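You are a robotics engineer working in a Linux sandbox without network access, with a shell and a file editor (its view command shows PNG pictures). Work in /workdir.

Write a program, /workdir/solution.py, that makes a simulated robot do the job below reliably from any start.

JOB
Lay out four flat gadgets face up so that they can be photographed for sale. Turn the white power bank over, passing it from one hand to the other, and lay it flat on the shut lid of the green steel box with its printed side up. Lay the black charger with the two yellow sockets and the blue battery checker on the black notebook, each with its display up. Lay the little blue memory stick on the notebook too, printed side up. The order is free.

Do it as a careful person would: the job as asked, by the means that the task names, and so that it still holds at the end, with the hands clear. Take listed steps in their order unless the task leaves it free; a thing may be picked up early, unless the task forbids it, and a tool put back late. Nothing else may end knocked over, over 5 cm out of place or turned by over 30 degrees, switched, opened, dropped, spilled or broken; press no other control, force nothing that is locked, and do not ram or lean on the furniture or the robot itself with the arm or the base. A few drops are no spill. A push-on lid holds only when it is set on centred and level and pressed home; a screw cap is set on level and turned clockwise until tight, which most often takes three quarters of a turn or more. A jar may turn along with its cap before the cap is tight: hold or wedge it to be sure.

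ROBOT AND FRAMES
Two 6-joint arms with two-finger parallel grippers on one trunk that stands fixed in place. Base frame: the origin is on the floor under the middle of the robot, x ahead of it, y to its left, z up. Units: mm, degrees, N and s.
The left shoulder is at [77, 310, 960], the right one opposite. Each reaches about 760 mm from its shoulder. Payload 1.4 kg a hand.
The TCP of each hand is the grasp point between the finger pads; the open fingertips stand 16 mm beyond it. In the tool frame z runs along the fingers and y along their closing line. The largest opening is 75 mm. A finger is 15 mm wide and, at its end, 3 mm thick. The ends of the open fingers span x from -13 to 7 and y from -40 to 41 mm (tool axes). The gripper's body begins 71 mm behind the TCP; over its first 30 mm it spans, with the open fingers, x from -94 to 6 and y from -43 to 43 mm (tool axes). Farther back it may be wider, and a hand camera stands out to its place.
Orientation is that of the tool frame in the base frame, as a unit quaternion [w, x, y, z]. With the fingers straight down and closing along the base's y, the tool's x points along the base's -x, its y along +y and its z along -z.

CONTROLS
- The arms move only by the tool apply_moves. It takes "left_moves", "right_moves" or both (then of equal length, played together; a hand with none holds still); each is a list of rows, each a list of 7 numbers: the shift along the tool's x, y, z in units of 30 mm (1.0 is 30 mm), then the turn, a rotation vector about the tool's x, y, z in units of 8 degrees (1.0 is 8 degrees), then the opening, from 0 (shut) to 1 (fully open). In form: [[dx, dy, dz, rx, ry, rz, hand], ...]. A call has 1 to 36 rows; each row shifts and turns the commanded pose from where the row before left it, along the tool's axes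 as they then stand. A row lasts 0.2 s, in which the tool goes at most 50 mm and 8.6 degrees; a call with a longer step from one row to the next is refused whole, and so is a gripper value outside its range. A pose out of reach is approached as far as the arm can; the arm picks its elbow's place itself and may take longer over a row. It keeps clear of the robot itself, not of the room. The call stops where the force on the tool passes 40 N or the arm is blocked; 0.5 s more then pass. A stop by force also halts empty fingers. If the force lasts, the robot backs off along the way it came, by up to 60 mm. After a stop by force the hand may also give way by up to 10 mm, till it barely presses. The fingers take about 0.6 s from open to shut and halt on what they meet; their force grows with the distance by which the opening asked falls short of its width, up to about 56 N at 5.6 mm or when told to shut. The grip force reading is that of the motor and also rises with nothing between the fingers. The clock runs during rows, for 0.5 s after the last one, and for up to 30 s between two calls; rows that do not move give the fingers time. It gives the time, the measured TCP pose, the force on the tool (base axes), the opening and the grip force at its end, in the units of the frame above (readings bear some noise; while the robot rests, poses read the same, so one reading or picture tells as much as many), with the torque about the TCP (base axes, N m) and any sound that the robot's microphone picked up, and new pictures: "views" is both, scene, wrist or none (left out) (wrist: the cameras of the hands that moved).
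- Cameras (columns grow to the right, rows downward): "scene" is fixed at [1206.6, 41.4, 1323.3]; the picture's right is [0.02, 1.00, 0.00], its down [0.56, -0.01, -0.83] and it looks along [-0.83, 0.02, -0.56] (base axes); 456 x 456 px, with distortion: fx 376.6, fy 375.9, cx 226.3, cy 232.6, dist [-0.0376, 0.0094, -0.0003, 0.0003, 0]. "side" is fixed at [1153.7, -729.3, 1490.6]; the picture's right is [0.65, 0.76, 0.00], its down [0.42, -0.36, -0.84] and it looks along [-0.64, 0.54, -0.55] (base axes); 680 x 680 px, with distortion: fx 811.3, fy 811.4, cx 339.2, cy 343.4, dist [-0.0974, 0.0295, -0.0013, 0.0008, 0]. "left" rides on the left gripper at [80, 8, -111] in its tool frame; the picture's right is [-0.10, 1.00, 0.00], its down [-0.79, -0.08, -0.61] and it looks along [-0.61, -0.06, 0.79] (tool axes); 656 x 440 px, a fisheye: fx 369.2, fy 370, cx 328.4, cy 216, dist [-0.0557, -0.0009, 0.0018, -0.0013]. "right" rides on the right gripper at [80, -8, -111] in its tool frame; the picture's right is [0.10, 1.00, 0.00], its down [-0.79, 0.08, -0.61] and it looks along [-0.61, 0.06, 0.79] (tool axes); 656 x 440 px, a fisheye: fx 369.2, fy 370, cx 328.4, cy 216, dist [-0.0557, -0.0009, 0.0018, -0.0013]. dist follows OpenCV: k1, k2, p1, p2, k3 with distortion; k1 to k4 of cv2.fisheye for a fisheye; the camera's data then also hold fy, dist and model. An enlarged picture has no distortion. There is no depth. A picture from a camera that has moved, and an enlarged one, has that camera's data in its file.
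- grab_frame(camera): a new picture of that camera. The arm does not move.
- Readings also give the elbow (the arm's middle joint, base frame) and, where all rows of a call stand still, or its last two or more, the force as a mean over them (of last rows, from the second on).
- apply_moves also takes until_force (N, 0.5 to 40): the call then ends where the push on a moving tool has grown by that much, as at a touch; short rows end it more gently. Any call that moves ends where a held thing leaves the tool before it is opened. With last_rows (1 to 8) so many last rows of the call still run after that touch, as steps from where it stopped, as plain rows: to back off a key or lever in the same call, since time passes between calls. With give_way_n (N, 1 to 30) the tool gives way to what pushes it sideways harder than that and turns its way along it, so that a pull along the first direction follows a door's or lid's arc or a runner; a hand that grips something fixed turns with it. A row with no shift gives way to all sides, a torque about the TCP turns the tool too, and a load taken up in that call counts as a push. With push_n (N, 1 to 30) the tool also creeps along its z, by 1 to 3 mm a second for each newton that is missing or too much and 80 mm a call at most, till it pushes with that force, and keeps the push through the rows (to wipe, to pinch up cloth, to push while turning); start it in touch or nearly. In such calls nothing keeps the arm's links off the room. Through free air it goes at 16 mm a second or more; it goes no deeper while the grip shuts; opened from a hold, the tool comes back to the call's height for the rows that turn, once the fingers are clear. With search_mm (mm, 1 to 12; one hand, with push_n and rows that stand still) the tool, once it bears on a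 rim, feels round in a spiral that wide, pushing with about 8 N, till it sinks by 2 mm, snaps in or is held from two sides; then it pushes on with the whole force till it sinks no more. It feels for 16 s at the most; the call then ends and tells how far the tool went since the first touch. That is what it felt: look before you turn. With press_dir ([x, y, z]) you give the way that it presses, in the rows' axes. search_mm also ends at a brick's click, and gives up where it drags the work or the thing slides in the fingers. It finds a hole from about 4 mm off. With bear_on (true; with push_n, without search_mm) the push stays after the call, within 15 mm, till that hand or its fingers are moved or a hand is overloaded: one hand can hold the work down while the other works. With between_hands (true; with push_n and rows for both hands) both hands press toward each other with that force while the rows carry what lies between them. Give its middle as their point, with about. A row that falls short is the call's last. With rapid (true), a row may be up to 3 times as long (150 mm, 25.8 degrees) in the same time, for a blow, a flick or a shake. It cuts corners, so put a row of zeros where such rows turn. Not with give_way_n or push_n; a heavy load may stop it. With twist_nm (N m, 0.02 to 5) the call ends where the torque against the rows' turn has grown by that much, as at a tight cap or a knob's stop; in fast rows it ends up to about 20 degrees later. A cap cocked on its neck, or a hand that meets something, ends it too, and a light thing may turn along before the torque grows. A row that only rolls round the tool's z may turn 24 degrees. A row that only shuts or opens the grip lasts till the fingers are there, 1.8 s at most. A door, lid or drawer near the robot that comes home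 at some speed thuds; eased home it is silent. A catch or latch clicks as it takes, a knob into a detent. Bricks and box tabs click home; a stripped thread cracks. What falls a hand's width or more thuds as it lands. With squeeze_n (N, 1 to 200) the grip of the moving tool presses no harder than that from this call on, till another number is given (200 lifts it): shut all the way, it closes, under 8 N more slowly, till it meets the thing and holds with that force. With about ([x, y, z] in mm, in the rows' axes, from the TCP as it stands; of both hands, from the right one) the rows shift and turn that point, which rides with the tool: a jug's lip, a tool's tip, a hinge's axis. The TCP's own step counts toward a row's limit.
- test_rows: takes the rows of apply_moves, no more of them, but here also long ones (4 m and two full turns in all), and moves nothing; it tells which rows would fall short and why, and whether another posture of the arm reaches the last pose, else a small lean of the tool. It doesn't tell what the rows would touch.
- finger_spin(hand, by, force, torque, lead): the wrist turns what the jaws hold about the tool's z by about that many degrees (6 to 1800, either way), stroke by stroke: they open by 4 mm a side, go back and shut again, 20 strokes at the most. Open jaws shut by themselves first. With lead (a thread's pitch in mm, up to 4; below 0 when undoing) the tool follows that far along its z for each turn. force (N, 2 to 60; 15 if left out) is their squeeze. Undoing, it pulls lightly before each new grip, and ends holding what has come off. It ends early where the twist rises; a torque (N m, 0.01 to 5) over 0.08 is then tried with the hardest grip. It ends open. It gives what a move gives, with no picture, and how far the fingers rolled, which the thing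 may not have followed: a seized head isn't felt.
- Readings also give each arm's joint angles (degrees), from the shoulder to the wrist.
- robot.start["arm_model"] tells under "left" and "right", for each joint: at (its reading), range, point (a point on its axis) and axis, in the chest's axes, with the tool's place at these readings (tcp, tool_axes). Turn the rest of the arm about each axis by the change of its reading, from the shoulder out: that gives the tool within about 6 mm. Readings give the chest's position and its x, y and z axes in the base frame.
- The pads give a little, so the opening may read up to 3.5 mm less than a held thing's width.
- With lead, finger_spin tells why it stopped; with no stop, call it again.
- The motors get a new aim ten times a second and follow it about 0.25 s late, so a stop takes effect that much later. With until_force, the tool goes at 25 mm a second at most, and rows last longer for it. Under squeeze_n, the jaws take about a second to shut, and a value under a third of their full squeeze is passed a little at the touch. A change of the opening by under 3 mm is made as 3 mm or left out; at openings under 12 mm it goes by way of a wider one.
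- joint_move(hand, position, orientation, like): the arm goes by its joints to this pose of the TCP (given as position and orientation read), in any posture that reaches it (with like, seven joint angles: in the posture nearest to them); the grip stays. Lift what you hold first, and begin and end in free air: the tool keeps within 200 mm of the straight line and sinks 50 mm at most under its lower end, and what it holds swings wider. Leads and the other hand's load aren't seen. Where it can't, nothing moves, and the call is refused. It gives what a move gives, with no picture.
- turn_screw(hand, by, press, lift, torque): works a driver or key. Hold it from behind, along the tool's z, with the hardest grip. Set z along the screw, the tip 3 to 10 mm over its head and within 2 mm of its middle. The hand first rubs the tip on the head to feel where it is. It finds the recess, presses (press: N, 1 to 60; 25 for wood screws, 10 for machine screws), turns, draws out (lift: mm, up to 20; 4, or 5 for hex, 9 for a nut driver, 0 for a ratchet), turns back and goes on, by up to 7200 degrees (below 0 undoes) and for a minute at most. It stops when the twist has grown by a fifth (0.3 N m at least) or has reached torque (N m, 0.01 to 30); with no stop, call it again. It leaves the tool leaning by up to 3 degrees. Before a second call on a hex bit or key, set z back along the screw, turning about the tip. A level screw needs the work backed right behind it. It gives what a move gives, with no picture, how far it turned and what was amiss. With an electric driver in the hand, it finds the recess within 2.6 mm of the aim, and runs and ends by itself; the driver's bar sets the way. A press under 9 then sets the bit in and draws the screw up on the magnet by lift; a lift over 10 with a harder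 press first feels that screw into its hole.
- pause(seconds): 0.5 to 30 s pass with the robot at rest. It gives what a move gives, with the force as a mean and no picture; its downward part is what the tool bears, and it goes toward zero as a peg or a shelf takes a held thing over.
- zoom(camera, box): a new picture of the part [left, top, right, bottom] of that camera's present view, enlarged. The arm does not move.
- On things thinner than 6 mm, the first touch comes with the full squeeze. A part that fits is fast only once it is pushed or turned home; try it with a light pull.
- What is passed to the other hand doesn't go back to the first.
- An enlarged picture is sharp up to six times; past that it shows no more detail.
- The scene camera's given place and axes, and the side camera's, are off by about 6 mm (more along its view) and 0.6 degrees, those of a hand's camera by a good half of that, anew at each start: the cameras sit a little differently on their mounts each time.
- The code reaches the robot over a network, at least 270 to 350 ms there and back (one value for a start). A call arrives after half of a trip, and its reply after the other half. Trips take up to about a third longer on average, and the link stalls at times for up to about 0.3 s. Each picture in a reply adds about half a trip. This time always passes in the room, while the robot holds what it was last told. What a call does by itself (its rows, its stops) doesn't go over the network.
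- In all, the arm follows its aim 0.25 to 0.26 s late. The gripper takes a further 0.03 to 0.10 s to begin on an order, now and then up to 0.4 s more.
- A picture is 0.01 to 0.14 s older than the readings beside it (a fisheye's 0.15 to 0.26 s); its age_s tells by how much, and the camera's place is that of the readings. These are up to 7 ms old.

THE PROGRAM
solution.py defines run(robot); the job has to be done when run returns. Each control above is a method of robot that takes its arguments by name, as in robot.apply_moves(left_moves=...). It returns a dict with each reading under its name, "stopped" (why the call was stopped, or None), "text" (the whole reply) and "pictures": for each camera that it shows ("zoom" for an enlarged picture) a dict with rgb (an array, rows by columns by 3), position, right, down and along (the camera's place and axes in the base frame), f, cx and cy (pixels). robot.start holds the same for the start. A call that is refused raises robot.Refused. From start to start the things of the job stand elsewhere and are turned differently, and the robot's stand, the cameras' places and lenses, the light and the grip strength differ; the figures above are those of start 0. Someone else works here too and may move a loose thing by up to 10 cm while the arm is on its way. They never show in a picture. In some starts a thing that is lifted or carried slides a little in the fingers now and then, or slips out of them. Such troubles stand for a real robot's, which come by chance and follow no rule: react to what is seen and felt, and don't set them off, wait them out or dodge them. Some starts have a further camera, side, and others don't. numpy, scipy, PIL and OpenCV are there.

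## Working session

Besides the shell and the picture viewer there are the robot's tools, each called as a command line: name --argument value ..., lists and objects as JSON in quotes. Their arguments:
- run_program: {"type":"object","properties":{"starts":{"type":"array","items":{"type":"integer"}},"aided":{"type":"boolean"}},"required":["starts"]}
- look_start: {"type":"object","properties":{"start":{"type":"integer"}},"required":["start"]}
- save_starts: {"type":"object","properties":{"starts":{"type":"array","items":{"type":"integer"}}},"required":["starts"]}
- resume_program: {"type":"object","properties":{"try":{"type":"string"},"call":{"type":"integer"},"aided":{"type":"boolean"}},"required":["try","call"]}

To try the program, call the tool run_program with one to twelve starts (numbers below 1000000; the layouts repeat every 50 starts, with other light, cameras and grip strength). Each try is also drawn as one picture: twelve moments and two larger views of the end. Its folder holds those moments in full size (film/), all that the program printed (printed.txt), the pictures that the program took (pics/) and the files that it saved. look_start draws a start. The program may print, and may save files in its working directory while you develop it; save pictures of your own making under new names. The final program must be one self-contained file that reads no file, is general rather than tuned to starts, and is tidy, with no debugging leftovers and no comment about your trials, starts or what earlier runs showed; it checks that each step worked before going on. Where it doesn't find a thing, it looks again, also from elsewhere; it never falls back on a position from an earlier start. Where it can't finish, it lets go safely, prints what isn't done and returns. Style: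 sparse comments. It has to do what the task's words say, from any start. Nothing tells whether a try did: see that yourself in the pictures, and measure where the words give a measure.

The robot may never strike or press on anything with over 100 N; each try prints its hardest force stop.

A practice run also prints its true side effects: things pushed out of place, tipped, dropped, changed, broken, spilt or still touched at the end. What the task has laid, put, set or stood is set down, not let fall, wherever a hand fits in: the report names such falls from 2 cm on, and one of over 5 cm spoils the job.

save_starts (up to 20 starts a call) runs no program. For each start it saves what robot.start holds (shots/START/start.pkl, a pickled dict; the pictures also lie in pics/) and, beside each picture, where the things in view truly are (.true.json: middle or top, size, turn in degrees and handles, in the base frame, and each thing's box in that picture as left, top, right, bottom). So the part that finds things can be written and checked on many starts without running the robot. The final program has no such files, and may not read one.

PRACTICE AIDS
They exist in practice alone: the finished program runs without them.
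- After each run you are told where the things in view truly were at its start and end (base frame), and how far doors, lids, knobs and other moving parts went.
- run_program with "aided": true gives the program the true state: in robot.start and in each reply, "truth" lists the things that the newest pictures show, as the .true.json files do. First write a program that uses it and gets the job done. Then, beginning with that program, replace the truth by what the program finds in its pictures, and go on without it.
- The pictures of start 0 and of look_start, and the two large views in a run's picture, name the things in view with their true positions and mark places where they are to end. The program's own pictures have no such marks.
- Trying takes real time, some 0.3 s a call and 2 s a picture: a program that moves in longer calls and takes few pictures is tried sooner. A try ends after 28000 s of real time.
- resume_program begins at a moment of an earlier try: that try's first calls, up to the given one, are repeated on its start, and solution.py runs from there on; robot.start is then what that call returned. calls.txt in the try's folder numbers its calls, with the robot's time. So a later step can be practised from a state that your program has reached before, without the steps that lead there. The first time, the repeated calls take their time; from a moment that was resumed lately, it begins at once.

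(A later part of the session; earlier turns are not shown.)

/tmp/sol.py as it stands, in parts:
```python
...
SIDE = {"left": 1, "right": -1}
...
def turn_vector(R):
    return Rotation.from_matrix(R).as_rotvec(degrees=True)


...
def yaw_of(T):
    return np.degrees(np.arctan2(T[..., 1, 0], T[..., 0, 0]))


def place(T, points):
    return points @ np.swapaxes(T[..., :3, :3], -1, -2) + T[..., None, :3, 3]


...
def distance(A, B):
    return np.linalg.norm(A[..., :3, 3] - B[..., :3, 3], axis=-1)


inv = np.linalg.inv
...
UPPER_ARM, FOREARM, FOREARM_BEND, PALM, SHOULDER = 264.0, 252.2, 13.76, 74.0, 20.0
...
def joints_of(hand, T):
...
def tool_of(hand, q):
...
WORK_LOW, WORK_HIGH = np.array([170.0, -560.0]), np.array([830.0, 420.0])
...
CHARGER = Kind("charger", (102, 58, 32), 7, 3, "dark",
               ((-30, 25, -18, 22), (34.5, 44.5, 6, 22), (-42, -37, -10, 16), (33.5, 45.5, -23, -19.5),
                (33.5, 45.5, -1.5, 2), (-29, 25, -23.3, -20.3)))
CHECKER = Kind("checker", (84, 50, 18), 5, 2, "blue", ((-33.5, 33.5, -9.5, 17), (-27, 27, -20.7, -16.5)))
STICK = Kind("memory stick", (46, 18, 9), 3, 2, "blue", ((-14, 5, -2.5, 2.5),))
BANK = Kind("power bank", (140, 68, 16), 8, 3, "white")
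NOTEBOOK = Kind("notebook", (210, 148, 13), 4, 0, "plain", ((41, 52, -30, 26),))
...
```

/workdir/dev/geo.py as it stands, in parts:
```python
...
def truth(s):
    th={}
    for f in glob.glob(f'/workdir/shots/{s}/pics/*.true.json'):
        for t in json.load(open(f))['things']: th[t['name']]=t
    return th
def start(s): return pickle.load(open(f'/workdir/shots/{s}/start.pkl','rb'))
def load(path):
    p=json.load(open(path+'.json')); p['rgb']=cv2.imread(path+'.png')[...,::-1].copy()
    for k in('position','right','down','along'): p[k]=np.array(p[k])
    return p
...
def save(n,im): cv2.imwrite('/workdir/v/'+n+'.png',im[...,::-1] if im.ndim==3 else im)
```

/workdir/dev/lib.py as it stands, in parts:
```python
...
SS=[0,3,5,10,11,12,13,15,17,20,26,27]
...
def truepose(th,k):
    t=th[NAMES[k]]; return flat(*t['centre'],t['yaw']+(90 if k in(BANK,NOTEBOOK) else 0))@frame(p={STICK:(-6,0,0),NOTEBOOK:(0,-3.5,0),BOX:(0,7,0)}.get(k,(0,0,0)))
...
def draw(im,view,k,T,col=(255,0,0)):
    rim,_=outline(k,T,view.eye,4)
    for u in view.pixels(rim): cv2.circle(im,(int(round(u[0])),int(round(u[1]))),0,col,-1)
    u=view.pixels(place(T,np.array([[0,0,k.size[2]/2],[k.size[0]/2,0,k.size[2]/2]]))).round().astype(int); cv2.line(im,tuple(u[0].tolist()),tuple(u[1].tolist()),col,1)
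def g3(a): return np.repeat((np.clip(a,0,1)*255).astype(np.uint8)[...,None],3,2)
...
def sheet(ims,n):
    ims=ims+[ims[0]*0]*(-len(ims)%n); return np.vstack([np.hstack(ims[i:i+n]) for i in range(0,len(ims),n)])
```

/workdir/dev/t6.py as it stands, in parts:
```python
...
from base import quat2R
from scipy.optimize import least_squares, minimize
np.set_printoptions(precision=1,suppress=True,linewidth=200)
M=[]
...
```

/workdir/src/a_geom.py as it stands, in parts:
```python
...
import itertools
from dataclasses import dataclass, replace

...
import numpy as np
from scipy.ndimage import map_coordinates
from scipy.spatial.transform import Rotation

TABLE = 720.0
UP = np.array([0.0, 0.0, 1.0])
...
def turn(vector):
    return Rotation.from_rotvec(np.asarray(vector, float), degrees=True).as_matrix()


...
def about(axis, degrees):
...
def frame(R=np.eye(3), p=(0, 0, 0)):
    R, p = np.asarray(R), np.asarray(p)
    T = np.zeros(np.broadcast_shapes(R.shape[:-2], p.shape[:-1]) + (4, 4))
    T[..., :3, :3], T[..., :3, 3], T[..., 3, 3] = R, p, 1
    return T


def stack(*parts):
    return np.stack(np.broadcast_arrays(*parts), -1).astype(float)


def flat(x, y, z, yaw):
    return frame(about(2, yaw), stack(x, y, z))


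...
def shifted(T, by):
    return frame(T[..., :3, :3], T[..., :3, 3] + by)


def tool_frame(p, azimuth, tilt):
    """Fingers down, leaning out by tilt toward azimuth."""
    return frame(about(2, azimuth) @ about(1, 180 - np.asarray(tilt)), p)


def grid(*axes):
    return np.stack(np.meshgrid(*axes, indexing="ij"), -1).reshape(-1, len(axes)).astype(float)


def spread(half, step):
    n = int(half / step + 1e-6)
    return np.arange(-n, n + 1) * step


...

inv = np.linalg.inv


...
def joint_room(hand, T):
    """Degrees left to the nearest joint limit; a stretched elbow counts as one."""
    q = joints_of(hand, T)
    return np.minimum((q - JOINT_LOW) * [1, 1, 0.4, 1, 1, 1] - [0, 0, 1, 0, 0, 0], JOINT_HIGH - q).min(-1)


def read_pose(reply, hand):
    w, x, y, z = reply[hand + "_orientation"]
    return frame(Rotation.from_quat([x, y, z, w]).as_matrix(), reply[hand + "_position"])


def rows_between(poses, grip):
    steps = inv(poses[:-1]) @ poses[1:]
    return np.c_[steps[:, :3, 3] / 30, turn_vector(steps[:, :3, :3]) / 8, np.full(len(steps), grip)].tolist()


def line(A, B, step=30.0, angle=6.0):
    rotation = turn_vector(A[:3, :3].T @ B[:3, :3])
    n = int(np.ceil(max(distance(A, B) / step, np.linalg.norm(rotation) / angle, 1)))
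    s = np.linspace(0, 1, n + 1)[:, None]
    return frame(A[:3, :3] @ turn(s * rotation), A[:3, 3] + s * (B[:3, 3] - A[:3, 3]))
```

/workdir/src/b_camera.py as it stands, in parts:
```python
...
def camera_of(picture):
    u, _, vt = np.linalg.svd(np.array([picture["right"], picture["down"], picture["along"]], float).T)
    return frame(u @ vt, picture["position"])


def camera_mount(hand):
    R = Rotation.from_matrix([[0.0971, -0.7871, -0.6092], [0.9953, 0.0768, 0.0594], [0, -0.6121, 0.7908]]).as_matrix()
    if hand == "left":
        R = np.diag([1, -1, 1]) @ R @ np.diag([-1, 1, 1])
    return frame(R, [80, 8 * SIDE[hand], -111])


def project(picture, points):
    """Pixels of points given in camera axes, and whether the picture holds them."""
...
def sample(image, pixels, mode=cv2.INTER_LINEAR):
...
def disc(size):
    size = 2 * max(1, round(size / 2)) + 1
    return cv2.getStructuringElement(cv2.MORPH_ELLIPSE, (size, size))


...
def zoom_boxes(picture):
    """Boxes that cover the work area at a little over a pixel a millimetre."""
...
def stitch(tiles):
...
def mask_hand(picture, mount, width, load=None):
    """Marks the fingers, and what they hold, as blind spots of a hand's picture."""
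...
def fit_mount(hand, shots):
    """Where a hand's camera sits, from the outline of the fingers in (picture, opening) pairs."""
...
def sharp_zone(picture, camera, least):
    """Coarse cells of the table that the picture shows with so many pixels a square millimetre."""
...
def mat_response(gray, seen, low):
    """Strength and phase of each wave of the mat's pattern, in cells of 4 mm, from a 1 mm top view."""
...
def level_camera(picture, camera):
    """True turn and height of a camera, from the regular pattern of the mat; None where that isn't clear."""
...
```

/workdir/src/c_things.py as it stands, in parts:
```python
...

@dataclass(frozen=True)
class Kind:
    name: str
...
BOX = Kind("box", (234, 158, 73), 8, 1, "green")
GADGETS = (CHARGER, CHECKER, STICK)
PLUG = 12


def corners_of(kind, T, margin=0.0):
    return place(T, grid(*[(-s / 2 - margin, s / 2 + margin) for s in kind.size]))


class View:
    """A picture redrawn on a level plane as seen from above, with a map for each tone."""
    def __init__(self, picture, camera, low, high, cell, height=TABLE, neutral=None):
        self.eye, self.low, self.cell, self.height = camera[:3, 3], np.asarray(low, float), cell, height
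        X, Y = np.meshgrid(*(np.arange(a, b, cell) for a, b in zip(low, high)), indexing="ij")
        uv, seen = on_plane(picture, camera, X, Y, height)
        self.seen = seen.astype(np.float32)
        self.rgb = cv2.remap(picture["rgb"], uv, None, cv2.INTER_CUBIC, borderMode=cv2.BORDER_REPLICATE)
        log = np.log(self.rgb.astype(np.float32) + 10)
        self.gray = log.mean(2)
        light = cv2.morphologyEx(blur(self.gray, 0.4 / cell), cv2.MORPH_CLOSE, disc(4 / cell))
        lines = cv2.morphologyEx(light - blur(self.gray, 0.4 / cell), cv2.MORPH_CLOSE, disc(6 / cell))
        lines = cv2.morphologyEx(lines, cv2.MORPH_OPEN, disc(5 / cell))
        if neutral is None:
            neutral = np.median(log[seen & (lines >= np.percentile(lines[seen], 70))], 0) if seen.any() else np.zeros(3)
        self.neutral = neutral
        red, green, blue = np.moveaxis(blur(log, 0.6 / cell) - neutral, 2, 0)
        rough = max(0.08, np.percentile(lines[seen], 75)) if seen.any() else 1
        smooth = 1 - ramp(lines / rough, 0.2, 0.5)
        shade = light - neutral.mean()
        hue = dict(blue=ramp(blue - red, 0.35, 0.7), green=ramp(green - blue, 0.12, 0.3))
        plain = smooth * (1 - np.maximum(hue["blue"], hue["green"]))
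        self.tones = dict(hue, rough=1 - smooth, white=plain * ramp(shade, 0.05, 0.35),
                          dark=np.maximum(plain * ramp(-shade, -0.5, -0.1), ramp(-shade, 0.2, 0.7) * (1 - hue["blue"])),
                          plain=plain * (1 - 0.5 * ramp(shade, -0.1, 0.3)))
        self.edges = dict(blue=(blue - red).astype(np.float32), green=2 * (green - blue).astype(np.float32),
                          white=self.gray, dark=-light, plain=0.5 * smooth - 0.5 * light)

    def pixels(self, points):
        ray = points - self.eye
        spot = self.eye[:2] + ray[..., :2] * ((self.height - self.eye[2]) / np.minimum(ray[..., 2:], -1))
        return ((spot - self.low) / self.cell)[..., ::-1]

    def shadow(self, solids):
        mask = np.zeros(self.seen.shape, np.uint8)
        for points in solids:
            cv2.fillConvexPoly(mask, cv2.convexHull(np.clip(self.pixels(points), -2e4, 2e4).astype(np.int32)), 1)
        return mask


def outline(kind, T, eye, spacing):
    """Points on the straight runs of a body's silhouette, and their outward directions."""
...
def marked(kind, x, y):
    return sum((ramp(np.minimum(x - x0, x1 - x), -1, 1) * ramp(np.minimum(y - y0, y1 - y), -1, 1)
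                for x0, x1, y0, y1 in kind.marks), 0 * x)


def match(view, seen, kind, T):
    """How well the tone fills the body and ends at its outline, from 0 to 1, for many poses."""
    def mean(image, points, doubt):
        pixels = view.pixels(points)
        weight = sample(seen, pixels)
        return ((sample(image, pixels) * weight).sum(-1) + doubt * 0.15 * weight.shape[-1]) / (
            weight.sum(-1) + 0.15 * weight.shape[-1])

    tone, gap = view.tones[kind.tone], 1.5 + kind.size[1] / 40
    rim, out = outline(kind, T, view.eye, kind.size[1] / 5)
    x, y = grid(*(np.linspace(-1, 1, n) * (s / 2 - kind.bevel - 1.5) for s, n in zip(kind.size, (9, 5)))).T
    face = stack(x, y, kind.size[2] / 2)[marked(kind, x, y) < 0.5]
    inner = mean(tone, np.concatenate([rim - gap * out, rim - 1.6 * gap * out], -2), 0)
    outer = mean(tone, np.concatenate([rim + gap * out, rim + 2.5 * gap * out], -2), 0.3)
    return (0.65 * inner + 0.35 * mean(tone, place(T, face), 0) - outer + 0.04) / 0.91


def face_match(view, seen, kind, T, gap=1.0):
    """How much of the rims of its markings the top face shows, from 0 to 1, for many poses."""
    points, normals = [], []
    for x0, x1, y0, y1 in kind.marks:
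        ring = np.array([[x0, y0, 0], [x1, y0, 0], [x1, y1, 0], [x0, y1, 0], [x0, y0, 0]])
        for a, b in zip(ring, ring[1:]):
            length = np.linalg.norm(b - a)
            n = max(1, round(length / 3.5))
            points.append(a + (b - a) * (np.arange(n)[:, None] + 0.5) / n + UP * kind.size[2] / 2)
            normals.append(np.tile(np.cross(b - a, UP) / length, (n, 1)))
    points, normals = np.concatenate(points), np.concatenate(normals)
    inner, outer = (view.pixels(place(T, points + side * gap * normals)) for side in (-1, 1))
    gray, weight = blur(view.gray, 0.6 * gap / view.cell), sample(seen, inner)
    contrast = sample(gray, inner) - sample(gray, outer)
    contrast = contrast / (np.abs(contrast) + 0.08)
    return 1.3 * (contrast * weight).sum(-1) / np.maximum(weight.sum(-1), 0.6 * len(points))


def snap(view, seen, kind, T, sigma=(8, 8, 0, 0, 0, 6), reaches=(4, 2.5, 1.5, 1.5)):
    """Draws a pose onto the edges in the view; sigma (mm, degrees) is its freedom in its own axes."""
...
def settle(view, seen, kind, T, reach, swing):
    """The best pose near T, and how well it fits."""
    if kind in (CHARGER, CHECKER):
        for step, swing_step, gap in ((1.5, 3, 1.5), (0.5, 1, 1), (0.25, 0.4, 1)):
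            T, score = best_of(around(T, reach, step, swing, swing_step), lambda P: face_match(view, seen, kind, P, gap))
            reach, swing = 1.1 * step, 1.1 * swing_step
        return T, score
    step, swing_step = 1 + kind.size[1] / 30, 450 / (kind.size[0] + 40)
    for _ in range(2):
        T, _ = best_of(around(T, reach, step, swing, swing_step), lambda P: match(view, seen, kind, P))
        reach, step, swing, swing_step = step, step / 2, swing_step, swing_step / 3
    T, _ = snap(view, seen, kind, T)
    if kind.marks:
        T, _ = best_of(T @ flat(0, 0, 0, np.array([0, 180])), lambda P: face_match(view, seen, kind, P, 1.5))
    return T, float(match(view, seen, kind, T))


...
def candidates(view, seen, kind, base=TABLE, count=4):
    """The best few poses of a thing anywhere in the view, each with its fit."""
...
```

```bash
cd /workdir/dev; cat > v5.py <<'E'
from lib import *
D={}
for s in (3,10,13):
    th=truth(s)
    for h in SIDE:
        ps=[load(f[:-4]) for f in sorted(glob.glob(f'/workdir/runs/007_start{s}/pics/*_{h}.png'))]
        ms=[inv(camera_mount(h))@fit_mount(h,[(p,74.9)]) for p in ps[:8]]; t0=time.time()
        M=fit_mount(h,[(p,74.9) for p in ps[:6]]); print(s,h,(inv(camera_mount(h))@M)[:3,3],np.std([m[:3,3] for m in ms],0),'%.1fs'%(time.time()-t0))
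        rec=[]
        for p in ps:
            p=mask_hand(p,M,74.9); read=camera_of(p)@inv(camera_mount(h)); cam=level_camera(p,read@M)
            if cam is None: print(' none',read[:3,3]); continue
            z=sharp_zone(p,cam,.4); v=View(p,cam,z.min(0),z.max(0),.7); fits={}
            for k in (NOTEBOOK,BANK,CHECKER,CHARGER,STICK):
                G=truepose(th,k)
                if sample(v.seen,v.pixels(outline(k,G,v.eye,5)[0])).mean()>.6 and distance(G,cam)<400:
                    T,sc=settle(v,v.seen,k,G,24,3); fits[k.name]=(np.r_[(G-T)[:2,3],(yaw_of(G)-yaw_of(T)+90)%180-90],sc)
            rec.append((read,cam@inv(M),fits))
            if s==10: print('  ',turn_vector(cam[:3,:3]@camera_of(p)[:3,:3].T),' '.join('%s %s %.2f'%(n[:3],e.round(1),sc) for n,(e,sc) in fits.items()))
        D[s,h]=rec
pickle.dump(D,open('/tmp/D.pkl','wb'))
E
python v5.py
```

```text
3 left [-1.75  4.45  4.1 ] [0.07 0.27 0.39] 0.7s
3 right [ 2.75 -2.4   4.3 ] [0.12 0.29 0.7 ] 0.7s
10 left [ 0.   0.4 10.8] [0.1  0.28 0.44] 0.8s
   [-0.39  0.21 -0.47] pow [ 0.3  3.8 -0.2] 0.95 che [ 0.8  4.2 -0.4] 1.12
   [-0.87  0.04 -0.77] pow [ 0.2  2.7 -0.2] 0.79
   [-1.02  0.11 -0.43] pow [ 1.   3.6 -0.2] 0.76
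   [-0.4   0.27 -0.68] not [ 0.4  5.9 -0.6] 0.79
   [-1.09 -0.21 -0.67] pow [ 0.9  0.2 -0.1] 0.70
   [-1.09  0.07 -0.45] pow [ 0.8  4.3 -0.1] 0.79
   [-0.77 -0.26 -0.84] pow [0.1 1.  0.2] 0.63
   [-0.75  0.11 -0.61] not [-0.2  6.   1. ] 0.72
   [-1.04  0.16 -0.42] pow [ 1.1  4.4 -0.1] 0.81
   [-0.98  0.38 -0.46] not [1.8 2.4 1.1] 0.68 pow [ 1.6  3.2 -0.2] 0.92
   [-0.86 -0.07 -0.78] not [0.6 2.4 0.6] 0.68
   [-0.94  0.05 -0.55] 
   [-0.57 -0.18 -0.63] 
   [-0.65 -0.19 -1.01] 
   [-1.23  0.33 -0.32] pow [ 1.2  3.4 -0.3] 0.81
   [-0.75  0.18 -0.81] not [ 0.6  3.2 -0.4] 0.80
   [-0.35  0.2  -0.64] not [ 0.8  5.9 -0.6] 0.80
10 right [ 2.25  3.6  -4.8 ] [0.2  0.28 0.73] 0.7s
   [ 0.36  1.52 -1.14] mem [ 2.8 -1.5  1.2] 0.94
   [-0.4   1.71 -0.6 ] not [ 5.2 -6.4  0.5] 0.59 mem [ 2.1 -5.7 -0.3] 0.91
   [-0.74  1.74 -1.05] not [ 5.5 -5.8  0.6] 0.81 cha [ 3.7 -3.6 -0.4] 0.98 mem [ 5.2 -3.7 -0.3] 0.55
   [ 1.14  1.66 -0.57] not [ 2.2  2.5 -2.3] 0.35
   [ 0.06  1.92 -0.99] not [2.3 2.  0.5] 0.17 che [ 1.  -5.2 -0.4] 1.14
   [ 0.25  2.03 -0.29] not [ 3.6 -0.4 -2.8] 0.35
   [ 0.22  1.64 -0.86] not [ 3.2 -2.9  0.4] 0.64 mem [ 4.1 -2.9  0. ] 0.93
   [ 0.19  1.93 -0.97] not [ 3.  -5.6 -0. ] 0.73 pow [ 2.7 -6.9 -0.1] 0.81
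   [ 0.32  1.97 -0.22] not [ 0.6 -3.4  0.6] 0.44
   [ 1.26  1.62 -0.41] 
   [ 1.17  1.62 -0.43] 
   [ 0.61  1.88 -0.4 ] not [2.6 5.2 0.6] 0.33
   [ 1.54  1.53 -0.5 ] 
   [-0.42  1.75 -0.83] cha [ 2.1 -4.1 -0.6] 0.75 mem [ 3.7 -3.9 -1.4] 0.53
   [ 1.15  1.65 -0.48] 
   [ 0.81  1.67 -1.04] che [ 0.8 -3.5 -0.4] 1.14 mem [ 0.9 -3.3 -0.6] 0.93
   [ 0.74  1.59 -0.73] mem [ 3.4 -1.8  0.6] 0.93
13 left [2.75 2.6  2.75] [0.19 0.36 0.96] 0.7s
13 right [ 2.85  0.85 -0.7 ] [0.14 0.41 0.83] 0.7s
```

```bash
cd /workdir/dev; cat > v6.py <<'E'
from lib import *
D=pickle.load(open('/tmp/D.pkl','rb'))
def jac(h,q):
    T=tool_of(h,q); Td=tool_of(h,q+np.eye(6)*.01); return np.c_[Td[:,:3,3]-T[:3,3],turn_vector(Td[:,:3,:3]@T[:3,:3].T)].T/.01
def torque(h,q):
    def pot(q):
        T=tool_of(h,q); l=np.radians(q[...,1]); e=UPPER_ARM*np.cos(l); w=e+FOREARM*np.cos(l+np.radians(q[...,2]-FOREARM_BEND))
        return (1.0*e+0.9*w+.9*place(T,np.array([[-35,0,-110.]]))[...,0,2])
    return -(pot(q+np.eye(6)*.01)-pot(q))/.01*57.3*9.81/1000
for (s,h),rec in D.items():
  for mode in (0,1):
    A=[];B=[];W=[]
    for read,true,fits in rec:
        q=joints_of(h,read); J=jac(h,q); tq=torque(h,q)
        F=np.c_[J,J*tq*mode*[0,.1,.2,1,1,1],np.r_[np.zeros((3,3)),read[:3,:3]],np.r_[read[:3,:3],np.zeros((3,3))]]
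        e=np.r_[true[:3,3]-read[:3,3],turn_vector(true[:3,:3]@read[:3,:3].T)]
        g=[f[0][:2] for n,f in fits.items() if f[1]>.75]
        if g: e[:2]+=np.median(g,0)
        A.append(F);B.append(e);W.append(np.array([1*bool(g),1*bool(g),1,1/.15,1/.15,1/.15]))
    A,B,W=map(np.array,(A,B,W)); Aw=(A*W[...,None]).reshape(-1,18); x=np.linalg.solve(Aw.T@Aw+np.diag([1/4]*6+[1]*6+[4]*3+[.5]*3),Aw.T@(B*W).ravel())
    r=(B-A@x)*(W>0); print(s,h,mode,'raw',(B*(W>0)).std(0),'res',r.std(0),'\n      ',x[:6],x[7:12],x[12:])
E
python v6.py
```

```text
3 left 0 raw [0.34 0.66 0.68 0.17 0.22 0.13] res [0.52 0.93 1.2  0.13 0.09 0.13] 
       [-0.1  -1.04  1.24 -1.51  0.68 -1.08] [0. 0. 0. 0. 0.] [-0.29 -0.42  0.01  0.79 -0.79 -1.  ]
3 left 1 raw [0.34 0.66 0.68 0.17 0.22 0.13] res [0.44 0.82 0.65 0.13 0.06 0.13] 
       [-0.2  -2.05  1.43 -1.5   0.83 -1.14] [ 0.93  0.01  0.37  0.57 -0.01] [-0.14 -0.47 -0.05  0.33 -0.27  0.03]
3 right 0 raw [0.67 1.6  1.29 0.53 0.34 0.21] res [0.68 1.22 0.59 0.14 0.1  0.12] 
       [-0.45  0.75 -1.09  1.78  0.3   0.7 ] [0. 0. 0. 0. 0.] [-0.43  0.3   0.05 -0.21 -0.02  0.29]
3 right 1 raw [0.67 1.6  1.29 0.53 0.34 0.21] res [0.62 1.23 0.46 0.14 0.07 0.12] 
       [-0.44  0.82 -1.46  1.83  0.33  0.7 ] [-0.1   0.34  0.33  0.51  0.01] [-0.41  0.23  0.06 -0.24 -0.2   0.62]
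10 left 0 raw [0.24 1.44 0.44 0.26 0.19 0.18] res [0.22 0.79 0.4  0.1  0.08 0.14] 
       [ 0.53 -0.03  0.13  0.21 -0.93  1.01] [0. 0. 0. 0. 0.] [-0.02 -0.38  0.01 -0.72  0.56 -0.68]
10 left 1 raw [0.24 1.44 0.44 0.26 0.19 0.18] res [0.19 0.77 0.4  0.09 0.05 0.14] 
       [ 0.54 -0.21 -0.23  0.24 -0.93  1.01] [ 0.14  0.41  0.21  0.33 -0.  ] [-0.01 -0.4   0.01 -0.86  0.54 -0.31]
10 right 0 raw [0.51 2.97 1.49 0.63 0.15 0.28] res [0.69 1.29 1.16 0.22 0.11 0.14] 
       [-1.07  0.83 -1.03  1.99  0.93 -0.04] [0. 0. 0. 0. 0.] [-0.22 -0.19 -0.03 -0.93  0.26  1.  ]
10 right 1 raw [0.51 2.97 1.49 0.63 0.15 0.28] res [0.52 1.21 0.88 0.24 0.11 0.13] 
       [-1.08  1.17 -1.59  1.84  1.   -0.07] [-0.39  0.67  0.33 -0.31 -0.  ] [-0.16 -0.2  -0.01 -0.78  0.06  0.57]
13 left 0 raw [0.84 1.19 0.75 0.55 0.63 0.26] res [0.67 0.94 1.25 0.12 0.07 0.13] 
       [-0.67 -1.09  0.94 -1.62  2.16 -2.97] [0. 0. 0. 0. 0.] [-0.1   0.04  0.03  1.84 -2.28 -0.34]
13 left 1 raw [0.84 1.19 0.75 0.55 0.63 0.26] res [0.56 0.86 0.75 0.1  0.07 0.13] 
       [-0.83 -2.07  1.35 -1.6   2.34 -3.03] [ 0.86 -0.13  0.22  1.17  0.01] [ 0.06 -0.07 -0.08  1.28 -1.17  0.54]
13 right 0 raw [1.07 2.56 2.03 0.71 0.64 0.52] res [0.9  1.23 1.86 0.16 0.15 0.12] 
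       [ 1.46 -0.99  1.5  -2.91 -2.26 -1.66] [0. 0. 0. 0. 0.] [ 0.27  0.05 -0.1   3.69 -0.01 -4.27]
13 right 1 raw [1.07 2.56 2.03 0.71 0.64 0.52] res [0.72 1.21 0.97 0.18 0.12 0.12] 
       [ 1.48 -2.24  2.74 -2.76 -2.31 -1.6 ] [ 1.18 -1.27  0.31  0.11  0.01] [ 0.23  0.07 -0.14  3.31  0.42 -2.7 ]
```

```bash
cd /workdir/dev; cat > v7.py <<'E'
from lib import *
ims=[]
for s,h,ii in ((10,'right',(1,3,5,8)),(13,'right',(1,6)),(3,'right',(1,6))):
    ps=[load(f[:-4]) for f in sorted(glob.glob(f'/workdir/runs/007_start{s}/pics/*_{h}.png'))]; M=fit_mount(h,[(p,74.9) for p in ps[:4]]); G=truepose(truth(s),NOTEBOOK)
    for i in ii:
        p=mask_hand(ps[i],M,74.9); cam=level_camera(p,camera_of(p)@inv(camera_mount(h))@M); c=G[:2,3]; v=View(p,cam,c-150,c+150,.7); T,sc=settle(v,v.seen,NOTEBOOK,G,20,3)
        im=v.rgb.copy(); im[v.seen==0]//=3; draw(im,v,NOTEBOOK,T); print(s,i,sc,(G-T)[:2,3],cam[:3,3]); ims.append(cv2.resize(np.hstack([im,g3(v.tones['plain']*v.seen)]),None,fx=.75,fy=.75))
save('a',sheet(ims,2))
E
python v7.py
```

```text
10 1 0.67247474193573 [ 4.18 -6.1 ] [ 217.37 -106.65  936.26]
10 3 0.477183073759079 [ 0.42 -0.72] [ 391.95 -301.61  976.34]
10 5 0.3673776388168335 [ 0.27 -5.52] [ 270.41 -263.48  951.87]
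10 8 0.5159385204315186 [ 0.59 -3.59] [ 336.07 -209.52  920.89]
13 1 0.6687254309654236 [5.23 4.1 ] [ 219.65 -106.58  934.94]
13 6 0.5497254133224487 [-6.03  4.89] [ 339.66 -148.54  953.02]
3 1 0.27251121401786804 [16.57 -4.75] [ 220.63 -109.01  927.42]
3 6 0.3617638349533081 [10.65  0.69] [ 338.31 -147.79  955.05]
```

View /workdir/v/a.png

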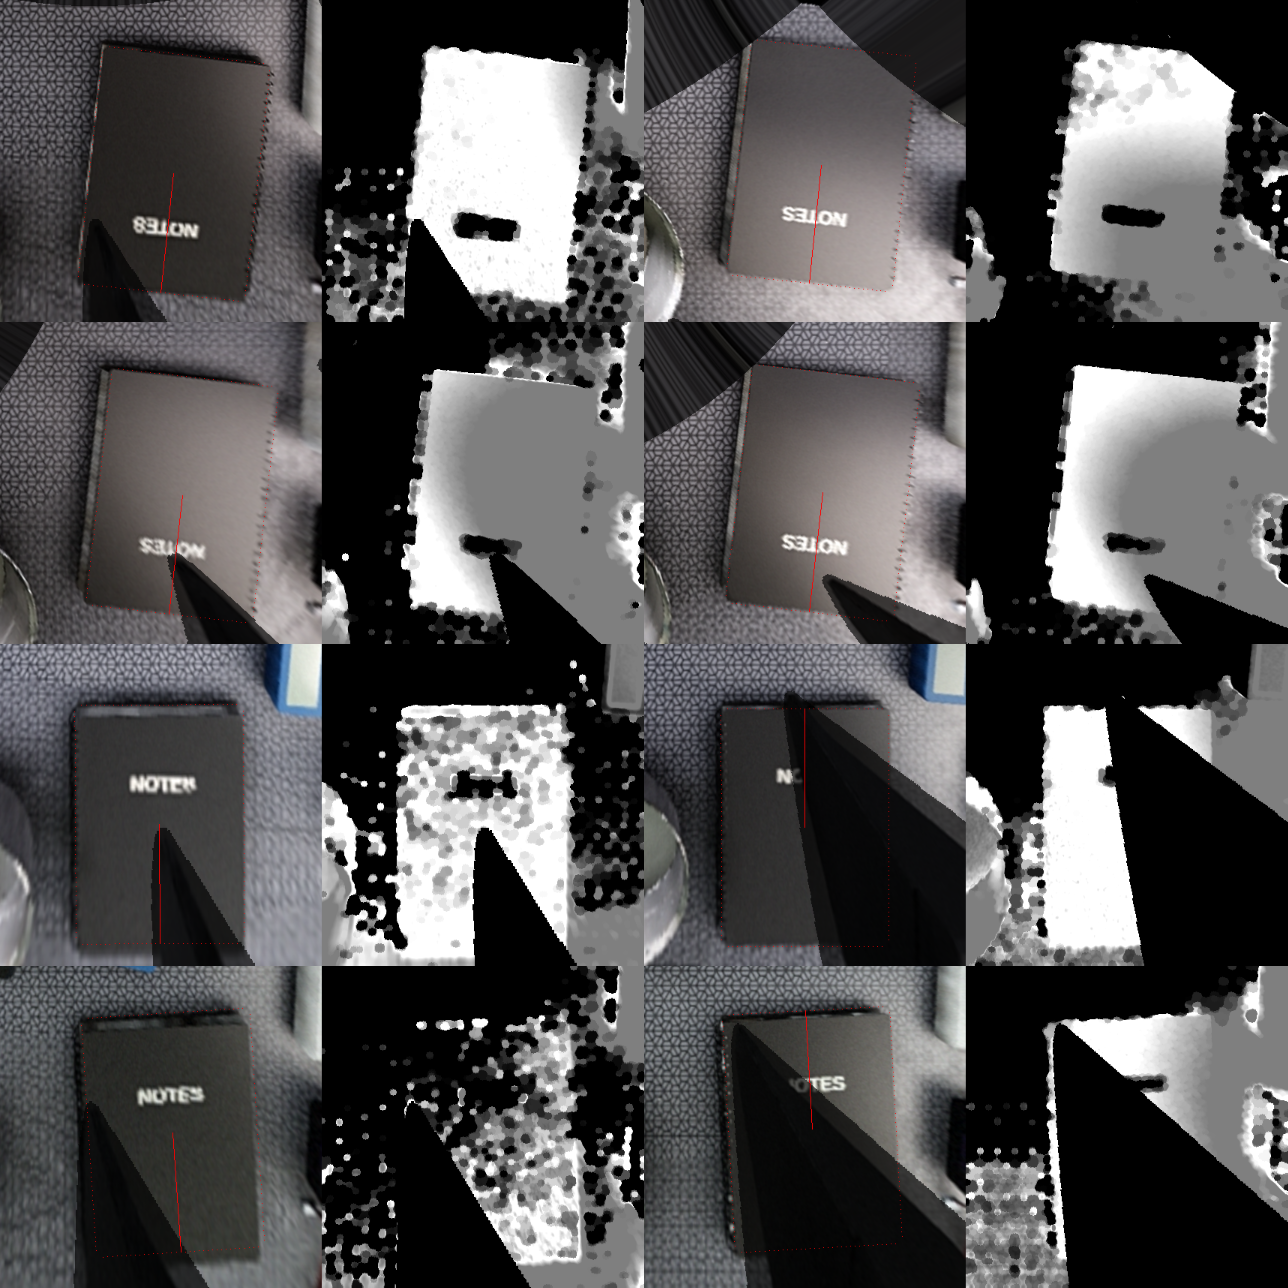

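```bash
cd /workdir/dev; cat > v8.py <<'E'
from lib import *
p=start(0)['pictures']['side']; cam=camera_of(p)
def ray(u,v):
    a=cv2.undistortPoints(np.array([[[u,v]]],float),np.array([[p['f'],0,p['cx']],[0,p['fy'],p['cy']],[0,0,1]]),np.array(p['dist']))[0,0]; return cam[:3,:3]@np.r_[a,1]
def hit(u,v,ax,val):
    r=ray(u,v); return cam[:3,3]+r*(val-cam[ax,3])/r[ax]
z=hit(95,292,0,60)[2]; print(hit(95,292,0,60),hit(375,193,0,60))
for uv in ((457,190),(45,350),(405,167)): print(hit(*uv,2,z))
x=hit(45,350,2,z)[0]; print(hit(45,385,0,x),hit(457,222,0,x)); print(hit(200,380,0,0),hit(285,380,0,0))
for s in range(8): print(start(s)['pictures'].keys(), start(s)['pictures']['scene']['position'])
ims=[load('/workdir/runs/004_start0/pics/%s_right'%n)['rgb'] for n in ('053','079')]
ims+=[load(f[:-4])['rgb'] for f in sorted(glob.glob('/workdir/runs/007_start10/pics/*_left.png'))[5:7]]
save('a',sheet(ims,2))
E
python v8.py
```

```text
[  60.   -307.96  860.64] [ 60.   290.94 863.35]
[149.19 431.52 860.64]
[ 166.37 -437.76  860.64]
[ -7.98 439.69 860.64]
[ 166.37 -449.63  804.9 ] [166.37 419.61 800.32]
[   0.   -107.55  562.67] [  0.    96.55 467.43]
dict_keys(['scene', 'right', 'left', 'side']) [1206.6   41.4 1323.3]
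dict_keys(['scene', 'right', 'left', 'side']) [ 949.7  366.6 1518.8]
dict_keys(['scene', 'right', 'left', 'side']) [1001.3   19.6 1490.9]
dict_keys(['scene', 'right', 'left', 'side']) [ 529.4 -537.5 1573.4]
dict_keys(['scene', 'right', 'left', 'side']) [ 885.1 -150.9 1585.4]
dict_keys(['scene', 'right', 'left', 'side']) [ 838.   425.  1458.7]
dict_keys(['scene', 'right', 'left', 'side']) [ 981.  -357.1 1467.9]
dict_keys(['scene', 'right', 'left', 'side']) [ 978.1 -129.2 1449.6]
```

View /workdir/v/a.png

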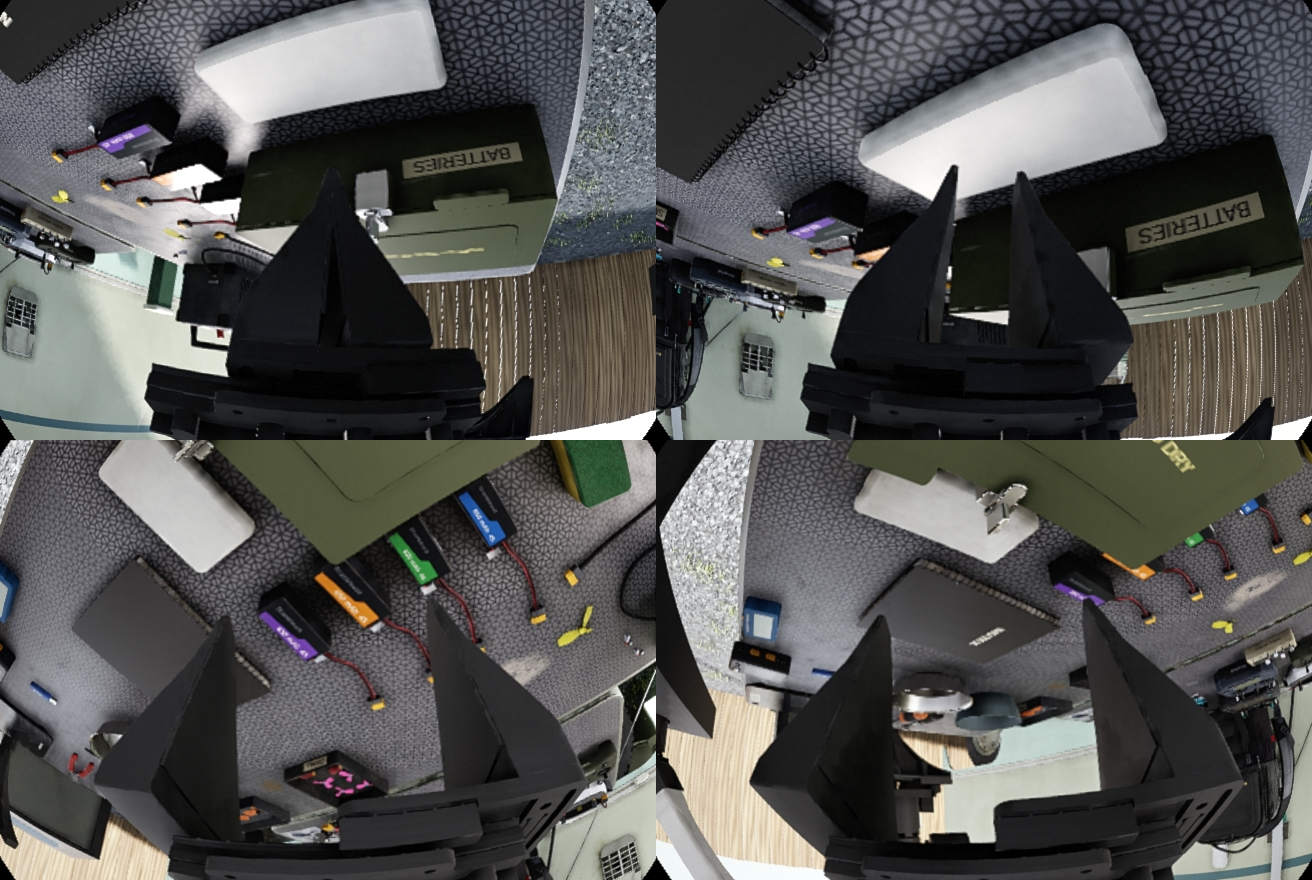

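```bash
cd /workdir; python - <<'E'
s=open('src/a_geom.py').read()
s=s.replace("from scipy.ndimage import map_coordinates\n","from scipy.optimize import least_squares\n").replace("from dataclasses import dataclass, replace","from dataclasses import dataclass")
a=s.index('\n\ndef line(A, B'); s=s[:a]+'''

def between(A, B, s):
    s = np.asarray(s)[:, None]
    return frame(A[:3, :3] @ turn(s * turn_vector(A[:3, :3].T @ B[:3, :3])), A[:3, 3] + s * (B[:3, 3] - A[:3, 3]))


def twist(A, B):
    """Shift and turn, in base axes, that lead from A to B."""
    return np.concatenate([B[..., :3, 3] - A[..., :3, 3], turn_vector(B[..., :3, :3] @ inv(A)[..., :3, :3])], -1)


def twisted(T, by):
    return frame(turn(by[..., 3:]) @ T[..., :3, :3], T[..., :3, 3] + by[..., :3])
'''
s=s.replace('''inv = np.linalg.inv
''','''def inv(T):
    R = np.swapaxes(T[..., :3, :3], -1, -2)
    return frame(R, -(R @ T[..., :3, 3:])[..., 0])
''')
open('src/a_geom.py','w').write(s)
s=open('src/c_things.py').read()
s=s.replace('''@dataclass(frozen=True)
class Kind:''','''@dataclass(frozen=True, eq=False)
class Kind:''')
s=s.replace('''PLUG = 12


def corners_of(kind, T, margin=0.0):
    return place(T, grid(*[(-s / 2 - margin, s / 2 + margin) for s in kind.size]))
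''','''LEAST_FIT = {CHARGER: 0.72, CHECKER: 0.72, STICK: 0.6, BANK: 0.66, NOTEBOOK: 0.68, BOX: 0.66}
PROUD = {CHARGER: (1, 1, 3, 3), CHECKER: (0, 0, 2, 0), STICK: (0, 12, 0, 0), NOTEBOOK: (0, 0, 0, 7)}


def bounds_of(kind):
    """Low and high corner of a thing in its own axes, with plug, sockets or spiral."""
    back, front, right, left = PROUD.get(kind, (0, 0, 0, 0))
    half = np.array(kind.size) / 2
    return -half - [back, right, 0], half + [front, left, 0]


def corners_of(kind, T, margin=0.0):
    low, high = bounds_of(kind)
    return place(T, grid(*zip(low - margin, high + margin)))
''')
a=s.index('def match('); b=s.index('def face_match')
s=s[:a]+'''def mean_at(view, seen, image, points, doubt=0.0):
    pixels = view.pixels(points)
    weight = sample(seen, pixels)
    return ((sample(image, pixels) * weight).mean(-1) + 0.15 * doubt) / (weight.mean(-1) + 0.15)


def fill(view, seen, kind, T):
    x, y = grid(*(np.linspace(-1, 1, n) * (s / 2 - kind.bevel - 1.5) for s, n in zip(kind.size, (9, 5)))).T
    face = stack(x, y, kind.size[2] / 2)[marked(kind, x, y) < 0.5]
    return mean_at(view, seen, view.tones[kind.tone], place(T, face))


def match(view, seen, kind, T):
    """How well the tone fills the body and ends at its outline, from 0 to 1, for many poses."""
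    tone, gap = view.tones[kind.tone], 1.5 + kind.size[1] / 40
    rim, out = outline(kind, T, view.eye, kind.size[1] / 5)
    inner = mean_at(view, seen, tone, np.concatenate([rim - gap * out, rim - 1.6 * gap * out], -2))
    outer = mean_at(view, seen, tone, np.concatenate([rim + gap * out, rim + 2.5 * gap * out], -2), 0.3)
    return (0.65 * inner + 0.35 * fill(view, seen, kind, T) - outer + 0.04) / 0.87


'''+s[b:]
s=s.replace('''        return T, score
''','''        return T, score * min(1.0, 0.4 + float(fill(view, seen, kind, T)))
''')
open('src/c_things.py','w').write(s)
E
cat > src/d_world.py <<'E'


# ---------------------------------------------------------------- the room and plans in it

SHELF = [(np.eye(4), np.array([-20, -450, 798]), np.array([166, 450, 864])),
         (np.eye(4), np.array([-70, -75, 0]), np.array([75, 75, 800]))]
BOX_FITTINGS = [(np.array([-86, -94, 28]), np.array([-38, -70, 38])), (np.array([-13, -103, 0]), np.array([13, -55, 53]))]
FINGER_BALLS = np.array([[-4, 1.5, 14, 2], [5, 1.5, 13, 2], [4, 3, 0, 3], [-10, 3, 2, 3], [-22, 2, -2, 3],
                         [3, 5, -15, 5], [-30, 3, -15, 4], [-15, 6, -20, 7], [2, 7, -31, 7], [-42, 3, -31, 4],
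                         [-20, 9, -40, 10], [2, 13, -52, 11], [-30, 14, -58, 13], [-62, 9, -58, 10], [-85, 5, -66, 8]])
BODY_BALLS = np.r_[grid((-83, -44, -5), (-32, 0, 32), (-84,), (13,)),
                   [[80, 0, -111, 28], [45, 0, -118, 16], [15, 0, -120, 16], [-44, 0, -125, 38], [-44, 0, -166, 48]]]
TILTS = (-20, -10, 0, 10, 20, 27, 34, 40)
# For each thing: opening to come down with, height of the fingertips over its underside, offsets along it.
GRIPS = {CHARGER: (75, 7, (-10, 0, 10)), CHECKER: (66, 2.5, (-16, 0, 16)), STICK: (34, 1, (-10, 0)),
         BANK: (75, 1.5, (0,))}
RELAY_COST = 4.0


def hand_balls(width):
    return np.concatenate([(FINGER_BALLS + [0, width / 2, 0, 0]) * [1, side, 1, 1] for side in (-1, 1)] + [BODY_BALLS])


def body_balls(kind, T=np.eye(4)):
    low, high = bounds_of(kind)
    points = grid(np.linspace(low[0], high[0], 7), np.linspace(low[1], high[1], 4), (low[2],))
    return np.c_[place(T, points), np.zeros(len(points))]


def tip_drop(tilt):
    t = np.radians(tilt)
    return 16 * np.cos(t) + 5 * np.abs(np.sin(t))


def grasp_on(kind, along, tilt, azimuth=0):
    """The tool in a thing's axes: across its width, with the pads so far along it."""
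    height, tips = kind.size[2], GRIPS[kind][1]
    ahead = along - 3 - np.sin(np.radians(tilt)) * (15 - (height - tips) / 2)
    return flat(0, 0, 0, azimuth) @ tool_frame(stack(ahead, 0, tips + tip_drop(tilt) - height / 2), 0, tilt)


def grasps_of(kind):
    along, tilt, azimuth = grid(GRIPS[kind][2], TILTS, (0, 180)).T
    return grasp_on(kind, along, tilt, azimuth), (np.abs(tilt) / 32) ** 3 + (along / kind.size[0] * 5) ** 2


def over(tool):
    """Where the hand's camera has a good view of what lies under the tool."""
    return shifted(tool, 38 * UP - 22 * tool[..., :3, 2])


def shortfall(value, wanted, scale, least):
    return np.where(value < least, np.inf, (np.maximum(wanted - value, 0) / scale) ** 2)


def reach_cost(hand, tools):
    return shortfall(np.minimum(joint_room(hand, tools), joint_room(hand, shifted(tools, 30 * UP))), 9, 4, 3)


class World:
    """Where the things lie, and what else stands on the table."""

    def __init__(self):
        self.poses, self.clutter, self.edge = {}, [], WORK_LOW[0]

    def top_of(self, kind):
        return self.poses[kind][2, 3] + kind.size[2] / 2

    def solids(self, skip=()):
        for kind, T in self.poses.items():
            if kind not in skip:
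                yield (T, *bounds_of(kind))
                if kind is BOX:
                    yield from ((T, *fitting) for fitting in BOX_FITTINGS)

    def silhouettes(self, margin, skip=()):
        return [place(T, grid(*zip(low - margin, high + margin))) for T, low, high in self.solids(skip)]

    def inset(self, kind, T, support):
        """How far inside the support's edges a thing lies; below 0 it overhangs."""
        points = np.abs(corners_of(kind, inv(self.poses[support]) @ T)[..., :2])
        return (np.array(support.size[:2]) / 2 - points).min((-1, -2))

    def lies_on(self, kind, support, inset=0.0):
        if kind not in self.poses or support not in self.poses:
            return False
        T = self.poses[kind]
        return abs(T[2, 3] - kind.size[2] / 2 - self.top_of(support)) < 5 and self.inset(kind, T, support) >= inset

    def map_clutter(self, view):
        """Whatever hides the mat and is no known thing may stand up to 45 mm high."""
        mat = mat_response(view.gray, view.seen, view.low)[1]
        mat = cv2.resize(mat, (4 * mat.shape[1], 4 * mat.shape[0])) > 0.4
        self.edge = view.low[0] + np.argmax(mat.sum(1) > 60) + 4
        known = view.shadow(self.silhouettes(7))[:mat.shape[0], :mat.shape[1]]
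        X, Y = np.meshgrid(*(np.arange(a, b, 3.0) for a, b in zip(WORK_LOW, WORK_HIGH)), indexing="ij")
        pixels = view.pixels(stack(X, Y, TABLE))
        blocked = (X > self.edge + 8) & (sample(known, pixels) == 0) & (sample(view.seen, pixels) > 0.5)
        self.clutter = []
        for height in (2, 20, 42):
            blocked &= sample(mat.astype(np.uint8), view.pixels(stack(X, Y, TABLE + 0.9 * height))) == 0
            solid = cv2.morphologyEx(blocked.astype(np.uint8), cv2.MORPH_OPEN, disc(2))
            gaps = cv2.distanceTransform(1 - solid, cv2.DIST_L2, 5) - cv2.distanceTransform(solid, cv2.DIST_L2, 5)
            self.clutter.append((TABLE + height + 3, 500 - 3 * np.minimum(gaps, 100)))

    def clearances(self, frames, balls, skip=()):
        """Least gaps from balls that ride on the frames to known solids and to clutter."""
        points, radii = place(frames, balls[:, :3]).astype(np.float32), balls[:, 3]
        known = np.where(radii > 12, points[..., 2] - TABLE, 500)
        for T, low, high in [*self.solids(skip), *SHELF]:
            beyond = np.abs((points - T[:3, 3]) @ T[:3, :3] - (low + high) / 2) - (high - low) / 2
            known = np.minimum(known, np.linalg.norm(np.maximum(beyond, 0), axis=-1) + np.minimum(beyond.max(-1), 0))
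        loose = np.full(known.shape, 500.0)
        for top, nearness in self.clutter:
            aside, above = 500 - sample(nearness, ((points[..., :2] - WORK_LOW) / 3)[..., ::-1]), points[..., 2] - top
            loose = np.minimum(loose, np.hypot(np.maximum(aside, 0), np.maximum(above, 0))
                               + np.minimum(np.maximum(aside, above), 0))
        return (known - radii).min(-1), (loose - radii).min(-1)

    def crowding(self, frames, balls, skip=()):
        known, loose = self.clearances(frames, balls, skip)
        return shortfall(known, 12, 5, 2.5) + shortfall(loose, 8, 8, -14)

    def visit_cost(self, hand, tools, width, skip):
        """Cost of bringing the open hand down to each of the poses."""
        cost = reach_cost(hand, tools) + shortfall(joint_room(hand, over(tools)), 0, 1, 1)
        good = np.isfinite(cost)
        if good.any():
            balls = hand_balls(width)
            cost[good] += np.maximum(self.crowding(tools[good], balls, skip), self.crowding(over(tools[good]), balls, skip))
        return cost

    def pick_cost(self, hand, kind, T, grasps, ignore=()):
        under = [s for s in (NOTEBOOK, BOX) if s in self.poses and np.all(T[..., 2, 3] > self.top_of(s))]
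        return self.visit_cost(hand, T @ grasps, GRIPS[kind][0], (kind, *under, *ignore))

    def spot_cost(self, kind, poses):
        """Cost of a thing lying at each of the poses on the table."""
        inside = corners_of(kind, poses)[..., 0].min(-1) - self.edge
        balls = body_balls(kind) + [0, 0, 1, 0]
        known, loose = self.clearances(poses, balls, (kind,))
        return shortfall(inside, 15, 10, 0) + shortfall(np.minimum(known, loose), 22, 10, 9)


@dataclass
class Carry:
    cost: float
    kind: Kind
    hand: str
    grasp: np.ndarray
    target: np.ndarray
    support: Kind = None


def slots_of(world, kind):
    """Poses square to the notebook, in its axes, and the cost of their nearness to its edges."""
    x, y, yaw = grid(spread(100, 7), spread(70, 7), (0, 90, 180, 270)).T
    local = flat(x, y, (NOTEBOOK.size[2] + kind.size[2]) / 2, yaw)
    cost = shortfall(world.inset(kind, world.poses[NOTEBOOK] @ local, NOTEBOOK), 17, 7, 6)
    return local[np.isfinite(cost)], cost[np.isfinite(cost)]


def spacing_cost(earlier, first, later, second):
    """Cost of each pair of slots, by the room that the later thing and the fingers beside it are left."""
    a, b = corners_of(earlier, first)[:, None, :, :2], corners_of(later, second)[None, :, :, :2]
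    gaps = np.maximum(a.min(2) - b.max(2), b.min(2) - a.max(2))
    sideways = np.abs(second[:, :2, 1]) > 0.5
    return shortfall((gaps - np.where(sideways, 13 + earlier.size[2] / 5, 6)).max(-1), 9, 6, 0).astype(np.float32)


def plan_gadget(world, remaining):
    """The next carry toward the best layout of the remaining gadgets, or None."""
    notebook, options = world.poses[NOTEBOOK], {}
    laid = [k for k in GADGETS if k in world.poses and k not in remaining]
    for kind in remaining:
        slots, cost = slots_of(world, kind)
        for other in laid:
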